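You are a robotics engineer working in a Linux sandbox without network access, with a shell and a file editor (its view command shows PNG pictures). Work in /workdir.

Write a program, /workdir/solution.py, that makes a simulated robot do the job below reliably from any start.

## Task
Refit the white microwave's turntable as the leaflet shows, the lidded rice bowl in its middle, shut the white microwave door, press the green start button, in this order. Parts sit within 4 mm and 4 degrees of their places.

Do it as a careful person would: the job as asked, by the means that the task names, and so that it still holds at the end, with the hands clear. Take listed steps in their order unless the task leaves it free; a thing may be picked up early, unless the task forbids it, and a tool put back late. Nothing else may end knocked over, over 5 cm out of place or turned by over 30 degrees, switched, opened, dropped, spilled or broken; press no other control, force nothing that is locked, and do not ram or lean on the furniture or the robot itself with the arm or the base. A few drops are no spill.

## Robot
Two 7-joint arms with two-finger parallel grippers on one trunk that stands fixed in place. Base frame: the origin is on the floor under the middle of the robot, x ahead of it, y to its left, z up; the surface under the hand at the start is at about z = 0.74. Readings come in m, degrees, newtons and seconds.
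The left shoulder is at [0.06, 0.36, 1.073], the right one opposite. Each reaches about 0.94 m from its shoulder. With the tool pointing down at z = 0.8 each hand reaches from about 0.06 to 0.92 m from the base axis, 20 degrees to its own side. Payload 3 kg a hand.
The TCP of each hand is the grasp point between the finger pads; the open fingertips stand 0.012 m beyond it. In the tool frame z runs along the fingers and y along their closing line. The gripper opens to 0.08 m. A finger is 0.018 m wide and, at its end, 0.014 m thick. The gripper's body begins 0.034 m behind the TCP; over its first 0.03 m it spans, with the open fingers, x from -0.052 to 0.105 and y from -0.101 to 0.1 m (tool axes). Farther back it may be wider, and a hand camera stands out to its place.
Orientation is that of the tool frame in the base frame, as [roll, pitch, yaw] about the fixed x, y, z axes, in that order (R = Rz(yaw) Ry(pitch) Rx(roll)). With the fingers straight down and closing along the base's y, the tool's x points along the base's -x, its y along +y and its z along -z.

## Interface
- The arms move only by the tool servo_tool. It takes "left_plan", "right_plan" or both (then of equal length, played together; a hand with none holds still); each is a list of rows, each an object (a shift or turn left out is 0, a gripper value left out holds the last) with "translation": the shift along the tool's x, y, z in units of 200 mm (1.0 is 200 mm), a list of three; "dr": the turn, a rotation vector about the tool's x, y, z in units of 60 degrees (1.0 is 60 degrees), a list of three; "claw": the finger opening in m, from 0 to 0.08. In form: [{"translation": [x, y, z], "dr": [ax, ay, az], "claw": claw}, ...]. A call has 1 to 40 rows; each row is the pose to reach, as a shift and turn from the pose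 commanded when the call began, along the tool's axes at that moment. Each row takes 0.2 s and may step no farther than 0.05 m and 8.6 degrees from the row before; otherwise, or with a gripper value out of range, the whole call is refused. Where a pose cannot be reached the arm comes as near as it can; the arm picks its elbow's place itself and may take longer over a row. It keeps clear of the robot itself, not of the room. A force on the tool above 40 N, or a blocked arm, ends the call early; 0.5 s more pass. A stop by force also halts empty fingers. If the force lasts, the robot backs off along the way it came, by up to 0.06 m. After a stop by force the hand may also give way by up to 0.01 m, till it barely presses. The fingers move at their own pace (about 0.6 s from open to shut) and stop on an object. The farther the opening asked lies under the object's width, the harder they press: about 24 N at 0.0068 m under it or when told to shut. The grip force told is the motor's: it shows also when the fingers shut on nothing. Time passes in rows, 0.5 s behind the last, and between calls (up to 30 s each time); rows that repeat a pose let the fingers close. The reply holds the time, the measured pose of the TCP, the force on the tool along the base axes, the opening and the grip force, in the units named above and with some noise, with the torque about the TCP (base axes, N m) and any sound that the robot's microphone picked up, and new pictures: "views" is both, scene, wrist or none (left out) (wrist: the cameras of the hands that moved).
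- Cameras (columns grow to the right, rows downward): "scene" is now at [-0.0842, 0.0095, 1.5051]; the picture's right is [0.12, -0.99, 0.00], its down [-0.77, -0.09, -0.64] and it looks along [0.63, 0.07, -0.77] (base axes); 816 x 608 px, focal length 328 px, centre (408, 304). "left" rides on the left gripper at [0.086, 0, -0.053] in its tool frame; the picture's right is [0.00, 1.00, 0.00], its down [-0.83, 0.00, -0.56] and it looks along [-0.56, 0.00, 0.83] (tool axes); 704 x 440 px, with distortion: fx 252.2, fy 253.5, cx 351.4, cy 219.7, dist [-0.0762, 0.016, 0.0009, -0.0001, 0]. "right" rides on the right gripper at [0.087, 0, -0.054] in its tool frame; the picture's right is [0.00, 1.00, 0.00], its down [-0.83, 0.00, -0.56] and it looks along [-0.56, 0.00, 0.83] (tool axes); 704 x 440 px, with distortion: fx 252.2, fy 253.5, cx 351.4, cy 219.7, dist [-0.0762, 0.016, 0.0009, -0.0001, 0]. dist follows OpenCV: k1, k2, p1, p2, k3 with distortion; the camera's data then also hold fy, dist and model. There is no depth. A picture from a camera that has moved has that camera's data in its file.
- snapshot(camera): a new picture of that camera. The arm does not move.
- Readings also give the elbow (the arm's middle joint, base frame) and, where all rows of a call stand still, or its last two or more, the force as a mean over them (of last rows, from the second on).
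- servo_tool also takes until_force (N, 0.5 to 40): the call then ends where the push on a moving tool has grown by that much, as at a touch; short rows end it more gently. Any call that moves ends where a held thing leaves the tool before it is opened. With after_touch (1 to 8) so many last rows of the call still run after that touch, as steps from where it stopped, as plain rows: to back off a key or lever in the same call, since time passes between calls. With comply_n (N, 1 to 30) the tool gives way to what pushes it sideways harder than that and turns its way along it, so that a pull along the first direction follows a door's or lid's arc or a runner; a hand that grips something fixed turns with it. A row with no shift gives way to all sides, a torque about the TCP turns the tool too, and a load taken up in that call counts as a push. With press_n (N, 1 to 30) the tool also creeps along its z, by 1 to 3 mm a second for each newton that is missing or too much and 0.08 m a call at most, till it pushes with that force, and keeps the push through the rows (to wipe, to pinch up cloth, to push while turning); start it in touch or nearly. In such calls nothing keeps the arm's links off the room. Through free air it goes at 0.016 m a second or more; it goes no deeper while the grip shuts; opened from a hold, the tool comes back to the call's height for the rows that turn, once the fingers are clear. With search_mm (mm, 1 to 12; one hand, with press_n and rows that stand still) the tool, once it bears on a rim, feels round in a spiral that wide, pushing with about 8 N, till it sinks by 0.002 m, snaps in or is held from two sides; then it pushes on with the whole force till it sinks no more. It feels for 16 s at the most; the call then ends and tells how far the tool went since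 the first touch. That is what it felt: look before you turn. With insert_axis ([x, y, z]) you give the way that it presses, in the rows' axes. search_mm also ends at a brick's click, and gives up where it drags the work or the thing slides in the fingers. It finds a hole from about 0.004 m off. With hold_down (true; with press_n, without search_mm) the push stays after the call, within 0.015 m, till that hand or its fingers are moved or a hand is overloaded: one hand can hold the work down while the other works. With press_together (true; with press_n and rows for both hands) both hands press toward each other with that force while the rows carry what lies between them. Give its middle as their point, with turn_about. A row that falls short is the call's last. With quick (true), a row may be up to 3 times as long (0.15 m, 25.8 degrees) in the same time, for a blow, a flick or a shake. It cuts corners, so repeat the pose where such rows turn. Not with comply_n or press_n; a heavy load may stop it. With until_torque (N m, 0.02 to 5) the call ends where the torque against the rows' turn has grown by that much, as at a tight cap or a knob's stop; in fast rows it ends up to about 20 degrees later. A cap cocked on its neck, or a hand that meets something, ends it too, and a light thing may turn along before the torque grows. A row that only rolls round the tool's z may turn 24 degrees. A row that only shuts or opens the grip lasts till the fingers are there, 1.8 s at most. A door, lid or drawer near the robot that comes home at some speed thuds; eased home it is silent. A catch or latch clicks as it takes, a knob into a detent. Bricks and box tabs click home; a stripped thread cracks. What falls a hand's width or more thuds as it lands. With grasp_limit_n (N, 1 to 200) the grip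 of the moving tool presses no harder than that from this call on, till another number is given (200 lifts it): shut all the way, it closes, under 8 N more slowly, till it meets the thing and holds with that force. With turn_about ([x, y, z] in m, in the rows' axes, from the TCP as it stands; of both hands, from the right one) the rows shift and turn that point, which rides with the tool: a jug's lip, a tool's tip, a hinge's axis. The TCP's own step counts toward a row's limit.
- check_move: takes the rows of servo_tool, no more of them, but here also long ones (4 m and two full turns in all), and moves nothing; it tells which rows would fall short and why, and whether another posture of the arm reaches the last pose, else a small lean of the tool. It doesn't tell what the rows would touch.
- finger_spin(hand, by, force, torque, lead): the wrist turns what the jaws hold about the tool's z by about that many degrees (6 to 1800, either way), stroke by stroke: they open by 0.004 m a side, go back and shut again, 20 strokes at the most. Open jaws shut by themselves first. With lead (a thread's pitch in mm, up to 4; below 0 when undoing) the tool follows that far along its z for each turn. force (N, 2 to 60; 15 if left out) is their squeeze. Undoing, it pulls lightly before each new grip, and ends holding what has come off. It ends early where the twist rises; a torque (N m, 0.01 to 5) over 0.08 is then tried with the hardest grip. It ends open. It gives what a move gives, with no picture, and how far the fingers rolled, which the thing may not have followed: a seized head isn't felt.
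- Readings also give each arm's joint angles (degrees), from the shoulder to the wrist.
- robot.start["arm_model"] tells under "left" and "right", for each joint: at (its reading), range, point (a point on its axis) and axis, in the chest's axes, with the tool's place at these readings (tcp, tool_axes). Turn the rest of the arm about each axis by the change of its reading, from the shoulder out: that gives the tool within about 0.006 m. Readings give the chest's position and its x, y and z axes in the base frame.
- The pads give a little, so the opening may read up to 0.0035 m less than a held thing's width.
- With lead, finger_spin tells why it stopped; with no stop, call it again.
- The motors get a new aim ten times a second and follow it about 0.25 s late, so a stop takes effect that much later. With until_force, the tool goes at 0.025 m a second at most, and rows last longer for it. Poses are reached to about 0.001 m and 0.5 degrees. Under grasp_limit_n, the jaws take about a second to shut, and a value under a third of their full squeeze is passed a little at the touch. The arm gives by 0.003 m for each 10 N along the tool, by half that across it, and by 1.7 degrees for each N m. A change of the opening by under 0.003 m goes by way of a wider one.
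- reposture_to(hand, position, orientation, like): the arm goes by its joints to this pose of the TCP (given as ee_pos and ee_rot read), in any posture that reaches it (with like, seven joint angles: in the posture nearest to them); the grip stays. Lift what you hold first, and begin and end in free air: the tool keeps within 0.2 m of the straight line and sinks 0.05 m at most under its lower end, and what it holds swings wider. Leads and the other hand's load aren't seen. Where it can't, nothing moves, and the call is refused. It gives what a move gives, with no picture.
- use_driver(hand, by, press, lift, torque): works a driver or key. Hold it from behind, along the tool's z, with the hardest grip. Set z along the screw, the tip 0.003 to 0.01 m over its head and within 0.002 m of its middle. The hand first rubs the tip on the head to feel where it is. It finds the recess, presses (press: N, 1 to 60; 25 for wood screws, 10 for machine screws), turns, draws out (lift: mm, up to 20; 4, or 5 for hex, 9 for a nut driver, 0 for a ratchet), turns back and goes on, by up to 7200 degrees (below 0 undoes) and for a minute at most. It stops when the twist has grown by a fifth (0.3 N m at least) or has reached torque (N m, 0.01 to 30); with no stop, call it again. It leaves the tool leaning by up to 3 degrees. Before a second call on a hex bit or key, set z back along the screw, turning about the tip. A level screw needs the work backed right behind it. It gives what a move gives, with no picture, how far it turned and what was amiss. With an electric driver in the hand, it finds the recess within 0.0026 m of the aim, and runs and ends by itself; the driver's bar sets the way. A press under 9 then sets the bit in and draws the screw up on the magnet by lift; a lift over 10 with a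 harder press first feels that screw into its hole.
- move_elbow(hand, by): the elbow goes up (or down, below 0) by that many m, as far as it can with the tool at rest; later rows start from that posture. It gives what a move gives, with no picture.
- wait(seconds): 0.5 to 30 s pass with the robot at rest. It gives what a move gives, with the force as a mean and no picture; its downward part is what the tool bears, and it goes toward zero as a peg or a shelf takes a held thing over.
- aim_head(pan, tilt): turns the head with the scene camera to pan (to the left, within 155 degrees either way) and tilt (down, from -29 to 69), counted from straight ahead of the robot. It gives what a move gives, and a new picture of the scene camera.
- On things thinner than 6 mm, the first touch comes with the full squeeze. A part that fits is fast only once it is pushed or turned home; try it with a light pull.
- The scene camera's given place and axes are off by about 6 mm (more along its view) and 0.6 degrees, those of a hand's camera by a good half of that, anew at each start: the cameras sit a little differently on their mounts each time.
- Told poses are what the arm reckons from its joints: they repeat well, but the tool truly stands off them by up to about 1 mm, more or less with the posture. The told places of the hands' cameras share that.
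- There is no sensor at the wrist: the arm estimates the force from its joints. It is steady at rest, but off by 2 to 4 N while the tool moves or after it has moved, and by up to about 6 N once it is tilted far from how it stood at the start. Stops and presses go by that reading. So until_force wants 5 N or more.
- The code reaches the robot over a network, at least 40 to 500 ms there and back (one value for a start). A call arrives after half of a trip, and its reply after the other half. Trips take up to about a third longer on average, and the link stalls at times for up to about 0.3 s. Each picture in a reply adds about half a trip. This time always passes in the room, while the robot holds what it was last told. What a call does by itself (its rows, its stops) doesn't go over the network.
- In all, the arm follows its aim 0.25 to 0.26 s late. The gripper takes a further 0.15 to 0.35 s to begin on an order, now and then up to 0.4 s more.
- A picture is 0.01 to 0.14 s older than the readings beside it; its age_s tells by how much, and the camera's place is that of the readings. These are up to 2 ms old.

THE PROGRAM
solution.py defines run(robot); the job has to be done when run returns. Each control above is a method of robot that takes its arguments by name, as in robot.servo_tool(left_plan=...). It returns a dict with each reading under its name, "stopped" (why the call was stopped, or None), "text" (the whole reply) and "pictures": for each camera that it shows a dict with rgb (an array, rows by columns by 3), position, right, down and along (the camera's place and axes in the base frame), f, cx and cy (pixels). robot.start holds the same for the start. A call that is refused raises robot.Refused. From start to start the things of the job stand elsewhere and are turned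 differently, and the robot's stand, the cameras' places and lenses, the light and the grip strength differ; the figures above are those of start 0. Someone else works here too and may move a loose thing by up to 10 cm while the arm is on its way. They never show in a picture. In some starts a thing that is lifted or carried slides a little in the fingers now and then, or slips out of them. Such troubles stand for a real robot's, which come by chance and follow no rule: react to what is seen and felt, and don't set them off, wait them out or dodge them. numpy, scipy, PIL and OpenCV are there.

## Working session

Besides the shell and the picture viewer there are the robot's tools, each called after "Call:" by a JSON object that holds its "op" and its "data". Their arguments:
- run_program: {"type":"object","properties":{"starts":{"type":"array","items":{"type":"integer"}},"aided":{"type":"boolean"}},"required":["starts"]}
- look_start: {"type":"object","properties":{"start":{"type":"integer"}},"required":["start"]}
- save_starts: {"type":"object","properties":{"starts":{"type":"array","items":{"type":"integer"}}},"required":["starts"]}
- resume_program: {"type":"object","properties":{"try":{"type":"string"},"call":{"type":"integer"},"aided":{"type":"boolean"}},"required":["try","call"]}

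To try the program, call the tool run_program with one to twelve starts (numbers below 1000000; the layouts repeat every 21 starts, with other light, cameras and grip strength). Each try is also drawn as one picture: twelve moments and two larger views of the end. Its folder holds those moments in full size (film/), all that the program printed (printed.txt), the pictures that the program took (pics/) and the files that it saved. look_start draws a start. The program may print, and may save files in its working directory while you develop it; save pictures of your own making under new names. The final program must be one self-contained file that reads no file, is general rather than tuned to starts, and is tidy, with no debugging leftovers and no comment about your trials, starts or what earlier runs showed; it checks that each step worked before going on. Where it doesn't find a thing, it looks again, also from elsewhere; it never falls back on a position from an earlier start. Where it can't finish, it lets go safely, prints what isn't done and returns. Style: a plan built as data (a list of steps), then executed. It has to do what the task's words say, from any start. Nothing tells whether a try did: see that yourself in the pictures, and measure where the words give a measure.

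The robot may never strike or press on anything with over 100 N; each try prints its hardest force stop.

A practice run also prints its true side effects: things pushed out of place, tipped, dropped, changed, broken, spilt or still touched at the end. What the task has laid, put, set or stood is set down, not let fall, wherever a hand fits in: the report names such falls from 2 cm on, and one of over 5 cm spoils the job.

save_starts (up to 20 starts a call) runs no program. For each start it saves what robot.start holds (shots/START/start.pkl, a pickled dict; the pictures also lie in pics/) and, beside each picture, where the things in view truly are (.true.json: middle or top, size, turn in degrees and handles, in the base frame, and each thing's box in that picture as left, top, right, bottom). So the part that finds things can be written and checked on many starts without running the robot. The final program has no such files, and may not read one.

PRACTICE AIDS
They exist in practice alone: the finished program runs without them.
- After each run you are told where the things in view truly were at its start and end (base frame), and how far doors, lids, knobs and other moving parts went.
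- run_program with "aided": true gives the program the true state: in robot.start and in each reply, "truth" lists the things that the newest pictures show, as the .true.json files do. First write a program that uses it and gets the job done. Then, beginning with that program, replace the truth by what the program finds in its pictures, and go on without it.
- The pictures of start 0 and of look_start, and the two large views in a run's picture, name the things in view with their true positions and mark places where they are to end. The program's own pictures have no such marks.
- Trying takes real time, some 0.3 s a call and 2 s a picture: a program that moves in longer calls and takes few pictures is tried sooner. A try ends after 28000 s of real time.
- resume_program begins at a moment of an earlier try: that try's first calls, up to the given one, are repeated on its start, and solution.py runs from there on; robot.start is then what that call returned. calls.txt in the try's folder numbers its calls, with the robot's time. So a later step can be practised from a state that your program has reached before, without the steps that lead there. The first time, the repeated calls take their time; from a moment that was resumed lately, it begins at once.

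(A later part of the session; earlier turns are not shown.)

```bash
cd /workdir/dev; ls; cat t62.py; grep -n "def crowding" -A60 f_transfer.py
```

```text
a_geom.py
b_view.py
bias.py
c.sh
c_things.py
d_cell.py
e_survey.py
ends.py
f_transfer.py
fake.py
fdbg.py
final.py
fs.py
g.sh
g_parts.py
h_job.py
header.txt
high.py
l.sh
lib.py
mk.sh
mont.py
moves.py
old
p.sh
rep.py
rp.py
s.sh
t1.py
t10.py
t11.py
t12.py
t13.py
t14.py
t15.py
t16.py
t17.py
t18.py
t19.py
t2.py
t20.py
t21.py
t22.py
t23.py
t24.py
t25.py
t26.py
t27.py
t28.py
t29.py
t3.py
t30.py
t31.py
t32.py
t33.py
t34.py
t35.py
t36.py
t37.py
t38.py
t39.py
t4.py
t40.py
t41.py
t42.py
t43.py
t44.py
t45.py
t46.py
t47.py
t48.py
t49.py
t5.py
t50.py
t51.py
t52.py
t53.py
t54.py
t55.py
t56.py
t57.py
t58.py
t59.py
t6.py
t60.py
t61.py
t62.py
t7.py
t8.py
t9.py
tidy.py
v.py
x1.py
x2.py
x3.py
x_c.py
x_main.py
x_nudge.py
x_re.py
x_rel.py
z_dev.py
exec(open('lib.py').read())
def prep(s):
    c=offline(s)
    for p in PARTS[:4]: c.places[p]=level(UP*p.seat)
    return c
for s in range(21):
    c=prep(s); P=c.places[LID]; out=[]
    if P.p[0]<-.2: continue
    for d in ((0,0),(3,0),(0,3),(3,3),(-3,3),(0,-3)):
        c.places[LID]=level(P.p+np.array((*d,0))/1000); t=LidTransfer(c); f=t.fetches()[0]
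        out.append('%s: %.1f h%.0f'%(d,f.cost,f.grip.pose.heading))
    print(s,P.p.round(3),*out,flush=True)
c=prep(17); c.places[LID]=level((-.171,-.287,.74)); t=LidTransfer(c)
for g in t.grips:
    if g.pose.dip>30 and -20<g.pose.heading<80:
        w=t.approach(g,t.place); l=t.lift(g,t.place,np.array([-.04,-.04,0]))
        print('h%.0f'%g.pose.heading,worst(t.around,HAND_BALLS,w),'|',worst(t.around,finger_balls(g.opening),w),'|',worst(t.around,placed(LID.balls,g.pose.inverse()),l))
95:    def crowding(self, way, grip, loaded):
96-        """A cost for how near hand and part come to other things."""
97-        way, small = dense(way, .012), finger_balls(grip.opening)
98-        if loaded:
99-            small = np.concatenate([finger_balls(grip.width), placed(self.part.balls, grip.pose.inverse())])
100-        cost = penalty(self.around.gap_along(HAND_BALLS, way) - .002, .012)
101-        return cost if cost == np.inf else cost + penalty(self.around.gap_along(small, way), .005)
102-
103-    def fetching(self, grip, place, drags):
104-        """Cost of taking the part up from a place, and the drag that frees it."""
105-        faces_robot = (place * grip.pose).R[0, 2] < -.3
106-        cost = np.inf if faces_robot else self.crowding(self.approach(grip, place), grip, False)
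107-        best, best_drag = np.inf, None
108-        for drag in drags:
109-            extra = 10 * np.linalg.norm(drag)
110-            if cost + extra < cost + best:
111-                extra += self.crowding(self.lift(grip, place, drag), grip, True) / 2
112-                best, best_drag = (extra, drag) if extra < best else (best, best_drag)
113-        return grip.cost + cost + best, best_drag
114-
115-    def yaw_cost(self, yaw):
116-        return abs(yaw) / 400
117-
118-    def seatings(self, grip):
119-        """Yields (cost, seat) for the ways that the part, so held, goes in."""
120-        for yaw in range(-180, 180, 10):
121-            seat = level(self.cell.seat_of(self.part), yaw)
122-            cost = self.yaw_cost(yaw) if (seat * grip.pose).R[0, 2] > .3 else np.inf
123-            for way, loaded in ((self.approach(grip, seat), False), (self.descent(grip, seat), True)):
124-                cost += cost < np.inf and self.crowding(way, grip, loaded)
125-            if cost < np.inf:
126-                yield cost, seat
127-
128-    # -- the search
129-
130-    def direct_trips(self, place, seatings, drags):
131-        trips = []
132-        for grip, seats in seatings.items():
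133-            fetch, drag = self.fetching(grip, place, drags)
134-            trips += [Trip(fetch + cost, grip, drag, seat) for cost, seat in seats if fetch < np.inf]
135-        return sorted(trips)
136-
137-    def fetches(self):
138-        """The beginnings of trips, the cheapest first."""
139-        fetches = ((grip, *self.fetching(grip, self.place, self.drags)) for grip in self.grips)
140-        return sorted(Trip(cost, grip, drag) for grip, cost, drag in fetches)
141-
142-    def free_spots(self):
143-        spots = [level(*spot) for spot in product(STAGING_SPOTS, (-40, -20, 0, 20) if self.part.marks else [0])]
144-        return [spot for spot in spots if self.around.gap_along(self.part.balls + (0, 0, .01, .01), [spot]) > 0]
145-
146-    def handy_spots(self, seatings):
147-        """Free spots on the counter from which the part can go straight to its seat, with the cost of that."""
148-        onward = [(self.direct_trips(spot, seatings, DRAGS[:1]), spot) for spot in self.free_spots()]
149-        onward = sorted((entry for entry in onward if entry[0]), key=lambda entry: entry[0][0].cost + brink(entry[1]))
150-        return [(self.cheapest(trips[:4], spot).cost, spot) for trips, spot in onward[:16]]
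151-
152-    def staged_trip(self, spots):
153-        """The best trip to any of some (cost, spot) on the counter."""
154-        spots = sorted(((cost + brink(spot), spot) for cost, spot in spots), key=lambda entry: entry[0])[:5]
155-        trips, yaws = [], range(0, 360, 120 if self.part.marks else 20)
```

```bash
cd /workdir/dev; cat tidy.py; cat mk.sh
```

```text
import glob,re,subprocess
s=''.join(open(f).read() for f in sorted(glob.glob('/workdir/dev/[a-h]_*.py')))
s=''.join(l for l in s.splitlines(True) if not re.search(r'(^\s*|: )log\(',l))
s=open('/workdir/dev/header.txt').read()+s
open('/workdir/dev/final.py','w').write(s)
for n,l in enumerate(s.splitlines(),1):
    if len(l)>120 or re.search(r'TRUTH|true_pose|\berr\(|[^.]log\(| $',l): print(n,l)
exec(compile(s,'final','exec'),{'__name__':'__main__'})
names=set(re.findall(r'[A-Za-z_]\w*',s))
print('once:',[n for n in re.findall(r'^\s*(?:def |class )?([A-Za-z_]\w*)(?:\(| = )',s,flags=re.M) if len(re.findall(r'\b%s\b'%n,s))==1])
print(len(s.splitlines()),'lines')
#!/bin/bash
# mk.sh experiment.py [state.pkl]
cd /workdir/dev; cat [a-h]_*.py z_dev.py $1 > ../solution.py
if [ -n "$2" ]; then echo "STATE='$(base64 -w0 ../runs/$2)'" >> ../solution.py; else echo "STATE=None" >> ../solution.py; fi
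cd /tmp; python3 -c "exec(open(\"/workdir/solution.py\").read())"
```

```bash
cd /workdir/dev; cat f_transfer.py
```

```text
# ---------------------------------------------------------------- choosing how to carry a part

def pinch(point, yaw, dip, roll=0):
    """Tool pose that has the lowest corner of the pads at a point."""
    pose = tool(point, yaw, dip, roll)
    return pose * Pose((.009 * np.sign(pose.R[2, 0]), 0, -.012))


def penalty(room, enough):
    return 4 * max(0, 1 - room / enough) ** 2 if room > 0 else np.inf


def brink(spot):
    """A cost for a spot from which a part that slips could tumble off the counter."""
    return sum(2 * penalty(margin, .11) for margin in spot.p[:2] - (COUNTER_EDGE, COUNTER_SIDE))


DRAGS = sorted((np.array([x, y, 0]) for x in np.arange(-.1, .03, .02) for y in np.arange(-.06, .07, .02)),
               key=np.linalg.norm)
OPEN_COUNTER = np.array([-.28, -.02, COUNTER])
STAGING_SPOTS = list(product(np.arange(-.34, -.17, .04), np.arange(-.28, .09, .04), [COUNTER]))


@dataclass(eq=False)
class Grip:
    pose: Pose          # of the tool, in the part's frame
    width: float
    cost: float = 0
    enters: bool = True

    @property
    def opening(self):
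        return self.width + .014


@dataclass
class Trip:
    cost: float = np.inf
    grip: Grip = None
    drag: np.ndarray = None     # shift along the counter before the part is lifted
    goal: Pose = None           # where the part ends
    arm: Arm = None
    way: list = None            # what the arm follows from the start without a change of posture

    def __lt__(self, other):
        return self.cost < other.cost


class Planner:
    """Finds an arm, a grip and a free way that bring a part to its seat, or else to a handier spot."""

    part = None
    grips = ()
    drags = DRAGS
    hands = ("right", "left")
    carry_height = .803
    hover = .016            # how far over its seat it arrives
    fair_cost = np.inf      # above this, a stop on the counter for a new grip is considered
    may_swing = True        # whether the arm may take up another posture with the part in hand

    def __init__(self, cell, ignoring=None):
        self.cell, self.place = cell, cell.places[self.part]
        self.harmless = [self.part, ignoring, *(part for part, place in cell.places.items() if inside(place))]
        self.around = cell.obstacles(self.harmless)
        self.within = inside(self.place) and self.place.p[2] > self.part.seat - .02
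        if self.within:
            self.drags, self.may_swing = DRAGS[:1], False
            self.carry_height = max(self.place.p[2] + .004, self.part.seat + self.hover)

    # -- the stretches of a trip, as tool poses

    def approach(self, grip, place):
        grasp = place * grip.pose
        slant = grasp.R[:, 2] * -.035 + UP * (0 if inside(place) else .02)
        return [grasp + slant, grasp + slant * .3, grasp]

    def lift(self, grip, place, drag):
        grasp = place * grip.pose
        return [grasp + UP * .003, grasp + (drag + UP * .003), grasp + (drag + UP * (self.carry_height - place.p[2]))]

    def passage(self, grip, goal):
        return []

    def descent(self, grip, goal):
        back = PANEL - .015 - self.part.radius if inside(goal) and not self.within else 0
        return [goal * grip.pose + (back, 0, self.carry_height - goal.p[2]), goal * grip.pose + UP * self.hover]

    def onward(self, grip, goal):
        return self.passage(grip, goal) + self.descent(grip, goal) + self.approach(grip, goal)[::-1]

    # -- what they cost

    def crowding(self, way, grip, loaded):
        """A cost for how near hand and part come to other things."""
        way, small = dense(way, .012), finger_balls(grip.opening)
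        if loaded:
            small = np.concatenate([finger_balls(grip.width), placed(self.part.balls, grip.pose.inverse())])
        cost = penalty(self.around.gap_along(HAND_BALLS, way) - .002, .012)
        return cost if cost == np.inf else cost + penalty(self.around.gap_along(small, way), .005)

    def fetching(self, grip, place, drags):
        """Cost of taking the part up from a place, and the drag that frees it."""
        faces_robot = (place * grip.pose).R[0, 2] < -.3
        cost = np.inf if faces_robot else self.crowding(self.approach(grip, place), grip, False)
        best, best_drag = np.inf, None
        for drag in drags:
            extra = 10 * np.linalg.norm(drag)
            if cost + extra < cost + best:
                extra += self.crowding(self.lift(grip, place, drag), grip, True) / 2
                best, best_drag = (extra, drag) if extra < best else (best, best_drag)
        return grip.cost + cost + best, best_drag

    def yaw_cost(self, yaw):
        return abs(yaw) / 400

    def seatings(self, grip):
        """Yields (cost, seat) for the ways that the part, so held, goes in."""
        for yaw in range(-180, 180, 10):
            seat = level(self.cell.seat_of(self.part), yaw)
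            cost = self.yaw_cost(yaw) if (seat * grip.pose).R[0, 2] > .3 else np.inf
            for way, loaded in ((self.approach(grip, seat), False), (self.descent(grip, seat), True)):
                cost += cost < np.inf and self.crowding(way, grip, loaded)
            if cost < np.inf:
                yield cost, seat

    # -- the search

    def direct_trips(self, place, seatings, drags):
        trips = []
        for grip, seats in seatings.items():
            fetch, drag = self.fetching(grip, place, drags)
            trips += [Trip(fetch + cost, grip, drag, seat) for cost, seat in seats if fetch < np.inf]
        return sorted(trips)

    def fetches(self):
        """The beginnings of trips, the cheapest first."""
        fetches = ((grip, *self.fetching(grip, self.place, self.drags)) for grip in self.grips)
        return sorted(Trip(cost, grip, drag) for grip, cost, drag in fetches)

    def free_spots(self):
        spots = [level(*spot) for spot in product(STAGING_SPOTS, (-40, -20, 0, 20) if self.part.marks else [0])]
        return [spot for spot in spots if self.around.gap_along(self.part.balls + (0, 0, .01, .01), [spot]) > 0]

    def handy_spots(self, seatings):
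        """Free spots on the counter from which the part can go straight to its seat, with the cost of that."""
        onward = [(self.direct_trips(spot, seatings, DRAGS[:1]), spot) for spot in self.free_spots()]
        onward = sorted((entry for entry in onward if entry[0]), key=lambda entry: entry[0][0].cost + brink(entry[1]))
        return [(self.cheapest(trips[:4], spot).cost, spot) for trips, spot in onward[:16]]

    def staged_trip(self, spots):
        """The best trip to any of some (cost, spot) on the counter."""
        spots = sorted(((cost + brink(spot), spot) for cost, spot in spots), key=lambda entry: entry[0])[:5]
        trips, yaws = [], range(0, 360, 120 if self.part.marks else 20)
        for fetch, (onward, spot), yaw in product(self.fetches()[:8], spots, yaws):
            goal = level(spot.p, spot.yaw + yaw)
            cost = self.fetching(fetch.grip, goal, DRAGS[:1])[0] + abs(wrap(goal.yaw - self.place.yaw)) / 90
            trips.append(Trip(fetch.cost + cost + onward, fetch.grip, fetch.drag, goal))
        return self.cheapest(sorted(trips), self.place)

    def cheapest(self, trips, place):
        """Gives the trips an arm; returns the best one."""
        best = Trip()
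        for trip, (rank, name) in product(trips[:40], enumerate(self.hands)):
            if (cost := trip.cost + rank) < best.cost:
                arm, grip = getattr(self.cell, name), trip.grip
                first = self.approach(grip, place) + self.lift(grip, place, trip.drag)
                second = self.onward(grip, trip.goal)
                cost += self.crowding([first[-1], second[0]], grip, True) / 2
                cost += sum(1 + 2 * (grip is failed.grip) for failed in self.cell.failures if arm is failed.arm)
                for total, ways in [(cost, [first + second])] + [(cost + 2, [first, second])] * self.may_swing:
                    for way in ways:
                        total += total < best.cost and 2 * penalty(arm.plan(way, self.around)[0], .02)
                    best = min(best, Trip(total, grip, trip.drag, trip.goal, arm, ways[0]))
        return best

    def choose(self):
        seatings = {grip: seats for grip in self.grips
                    if (grip.enters or self.within) and (seats := list(self.seatings(grip)))}
        direct = self.cheapest(self.direct_trips(self.place, seatings, self.drags), self.place)
        staged = self.staged_trip(self.handy_spots(seatings)) if direct.cost > self.fair_cost else Trip()
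        return staged if staged.cost + 3 < direct.cost else direct

    def footprint(self):
        """Balls that cover the hand where it is low over the counter as it takes the part."""
        way = self.approach(self.fetches()[0].grip, self.place)
        balls = np.concatenate([placed(HAND_BALLS, pose) for pose in way])
        return balls[balls[:, 2] - balls[:, 3] < .82]
```

```bash
cd /workdir/dev; cat h_job.py; grep -n "LID" c_things.py a_geom.py d_cell.py; grep -n "def penalty" -A8 *.py | head -20
```

```text
# ---------------------------------------------------------------- the steps

def get_ready(cell, attempt):
    if attempt == 0:
        withdraw_hands(cell)
    for arm in cell.arms:
        calibrate_camera(arm)
    cell.stand_at(Pose((0, 0, 0)))
    find_microwave(cell)
    return True


def find_parts(cell, attempt):
    for part in PARTS:
        if part not in cell.places:
            find(cell, part)
    return True


def next_trip(cell, kind):
    """A part's best trip, or first one that takes the bowl out of its way; and the transfer that makes it."""
    kind = CouplerFlip if cell.upturned else kind
    transfer = kind(cell)
    trip = transfer.choose()
    if trip.cost > 10 and kind.part.seat < BOWL.seat and kind(cell, BOWL).choose().cost + 4 < trip.cost:
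        mover = BowlTransfer(cell)
        aside = mover.out_of_the_way()
        if aside.arm and np.linalg.norm(aside.goal.p - mover.place.p) > .02:
            return mover, aside
    return transfer, trip


def bring_home(cell, kind):
    """Makes one trip with a part, and looks whether it then sits where it belongs."""
    find(cell, kind.part)
    if kind(cell).done():
        return True
    transfer, trip = next_trip(cell, kind)
    transfer.run(trip)
    return inside(trip.goal) and inspect(cell, kind.part) and kind(cell).done()


def fit(kind, onto=None):
    """The step that fits a part; should that upset the part under it, that one is fitted again first."""

    def act(cell, attempt):
        cell.unsettled = cell.unsettled and not bring_home(cell, onto)
        return not cell.unsettled and bring_home(cell, kind)

    return act


def nudge_plate(cell, shift):
    """The fingertips tip the plate's near side down and slide it; toward the back the ring goes along."""
    spot = pinch((-.095, 0, BOWL.seat), 0, 42)
    arm, (above, down) = roomiest(cell, [[spot + UP * .025, spot + UP * -.007]])
    shift = shift + .0008 * heading(bearing(shift))
    log('nudge', shift)
    arm.move(spot + UP * .004, stride=.01)
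    arm.move(down, down, down + shift, down + shift, spot + (shift + UP * .005), stride=.002)
    arm.move(above)


def centre_turntable(cell, attempt):
    """A ring off to the front or a side is nudged; one too far back comes forward as the plate is let down anew."""
    if not inspect(cell, PLATE):
        raise Trouble("the glass turntable was not seen")
    ring, plate = (cell.places[part].p * (1, 1, 0) for part in (RING, PLATE))
    ring_off, plate_off = np.linalg.norm([ring, plate], axis=1)
    laden = inside(cell.places[BOWL])
    close = (.0036 if laden else .0026) + .0002 * attempt
    in_the_way = ring_off > close and plate @ ring < -.002 * ring_off
    if ring_off > close and ring[0] < abs(ring[1]) - .0015 and not in_the_way:
        nudge_plate(cell, (max(-ring[0] - .0008, abs(ring[1]) / 3), -ring[1], 0))
    elif max(ring_off, -plate[0] - .0006) > close + .0001 and ring[0] > .0015 and not laden:
        transfer = PlateTransfer(cell)
        transfer.run(transfer.choose())
    elif plate_off > max(close, ring_off) or in_the_way:
        x, y, _ = plate * (-.55 if laden else -1)
        nudge_plate(cell, (min(x, max(x - ring[0], 0) / 2), y, 0))
    else:
        return ring_off < .0045
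    return False


def shut_door(cell, attempt):
    """The fingertips push the door round by its outer face and ease it home."""
    homes = [tool((PANEL - .012, y, .995), 0, dip, 180) for y, dip in product((-.07, -.02), (78, 88))]
    arcs = [[home.turned(UP, -angle, HINGE) for angle in range(97, 3, -3)] for home in homes]
    arm, way = roomiest(cell, [[arc[0] + UP * .07, *arc] for arc in arcs])
    arm.move(*way[1:], stride=.013)
    met = arm.touch(arm.pose + (.03, 0, 0), 15 + 5 * attempt, .002)
    home = met and abs(arm.pose.p[0] - homes[0].p[0]) < .005
    arm.move(arm.pose + (-.04, 0, .01))
    cell.door = SHUT_DOOR if home else OPEN_DOOR
    return home and (cell.heard("click") or attempt > 0)


def press_start(cell, attempt):
    presses = [tool(START_BUTTON, yaw, 12) * Pose((0, 0, -.012)) for yaw in (0, -10, 10)]
    arm, (before, press) = roomiest(cell, [[press + (-.08, 0, 0), press] for press in presses])
    span = (.01, .001)
    shift, score = search(arm.look(), BUTTON_OUTLINE, Pose((0, 0, 0)), grid(y=span, z=span), (0, .002, .002, 0, 0, 0),
                          "green")
    log('button', shift.p, score)
    if score < .3:
        raise Trouble("the green button was not seen")
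    arm.move(press + shift.p + (-.012, 0, 0))
    arm.touch(press + shift.p + (.008, 0, 0), 8 + 3 * attempt, .001)
    arm.move(before)
    return cell.heard("click")


@dataclass
class Step:
    title: str
    act: Callable       # does the step, or a part of it, and tells whether it is then done
    attempts: int


PLAN = [
    Step("find the microwave", get_ready, 2),
    Step("find the parts", find_parts, 2),
    Step("put the drive coupler on the shaft", fit(CouplerTransfer), 10),
    Step("lay the roller ring in its track", fit(RingTransfer), 14),
    Step("set the glass turntable on the coupler", fit(PlateTransfer, onto=RingTransfer), 12),
    Step("centre the turntable and its ring", centre_turntable, 10),
    Step("stand the rice bowl in its middle", fit(BowlTransfer), 8),
    Step("put the lid on the bowl", fit(LidTransfer, onto=BowlTransfer), 12),
    Step("see that the turntable is still centred", centre_turntable, 6),
    Step("shut the door", shut_door, 3),
    Step("press the green start button", press_start, 3),
]


def carry_out(cell, step):
    cell.failures, cell.corrections = [], 0
    for attempt in range(step.attempts):
        try:
            if step.act(cell, attempt):
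                return True
        except Trouble as trouble:
            print(f"{step.title}: {trouble}")
    return False


def run(robot):
    cell = Cell(robot)
    for number, step in enumerate(PLAN):
        if not carry_out(cell, step):
            for arm in cell.arms[:2 * number]:
                with suppress(Trouble):
                    arm.park()
            print("Not done:", "; ".join(step.title for step in PLAN[number:]))
            return
    print("Done.")
c_things.py:129:LID = Part("lid", .064, COUNTER, .849,
c_things.py:133:PARTS = (COUPLER, RING, PLATE, BOWL, LID)
d_cell.py:83:        support, share = {BOWL: (PLATE, .5), LID: (BOWL, 1)}.get(part, (None, 0))
f_transfer.py:11:def penalty(room, enough):
f_transfer.py-12-    return 4 * max(0, 1 - room / enough) ** 2 if room > 0 else np.inf
f_transfer.py-13-
f_transfer.py-14-
f_transfer.py-15-def brink(spot):
f_transfer.py-16-    """A cost for a spot from which a part that slips could tumble off the counter."""
f_transfer.py-17-    return sum(2 * penalty(margin, .11) for margin in spot.p[:2] - (COUNTER_EDGE, COUNTER_SIDE))
f_transfer.py-18-
f_transfer.py-19-
--
final.py:1034:def penalty(room, enough):
final.py-1035-    return 4 * max(0, 1 - room / enough) ** 2 if room > 0 else np.inf
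final.py-1036-
final.py-1037-
final.py-1038-def brink(spot):
final.py-1039-    """A cost for a spot from which a part that slips could tumble off the counter."""
final.py-1040-    return sum(2 * penalty(margin, .11) for margin in spot.p[:2] - (COUNTER_EDGE, COUNTER_SIDE))
final.py-1041-
final.py-1042-
```

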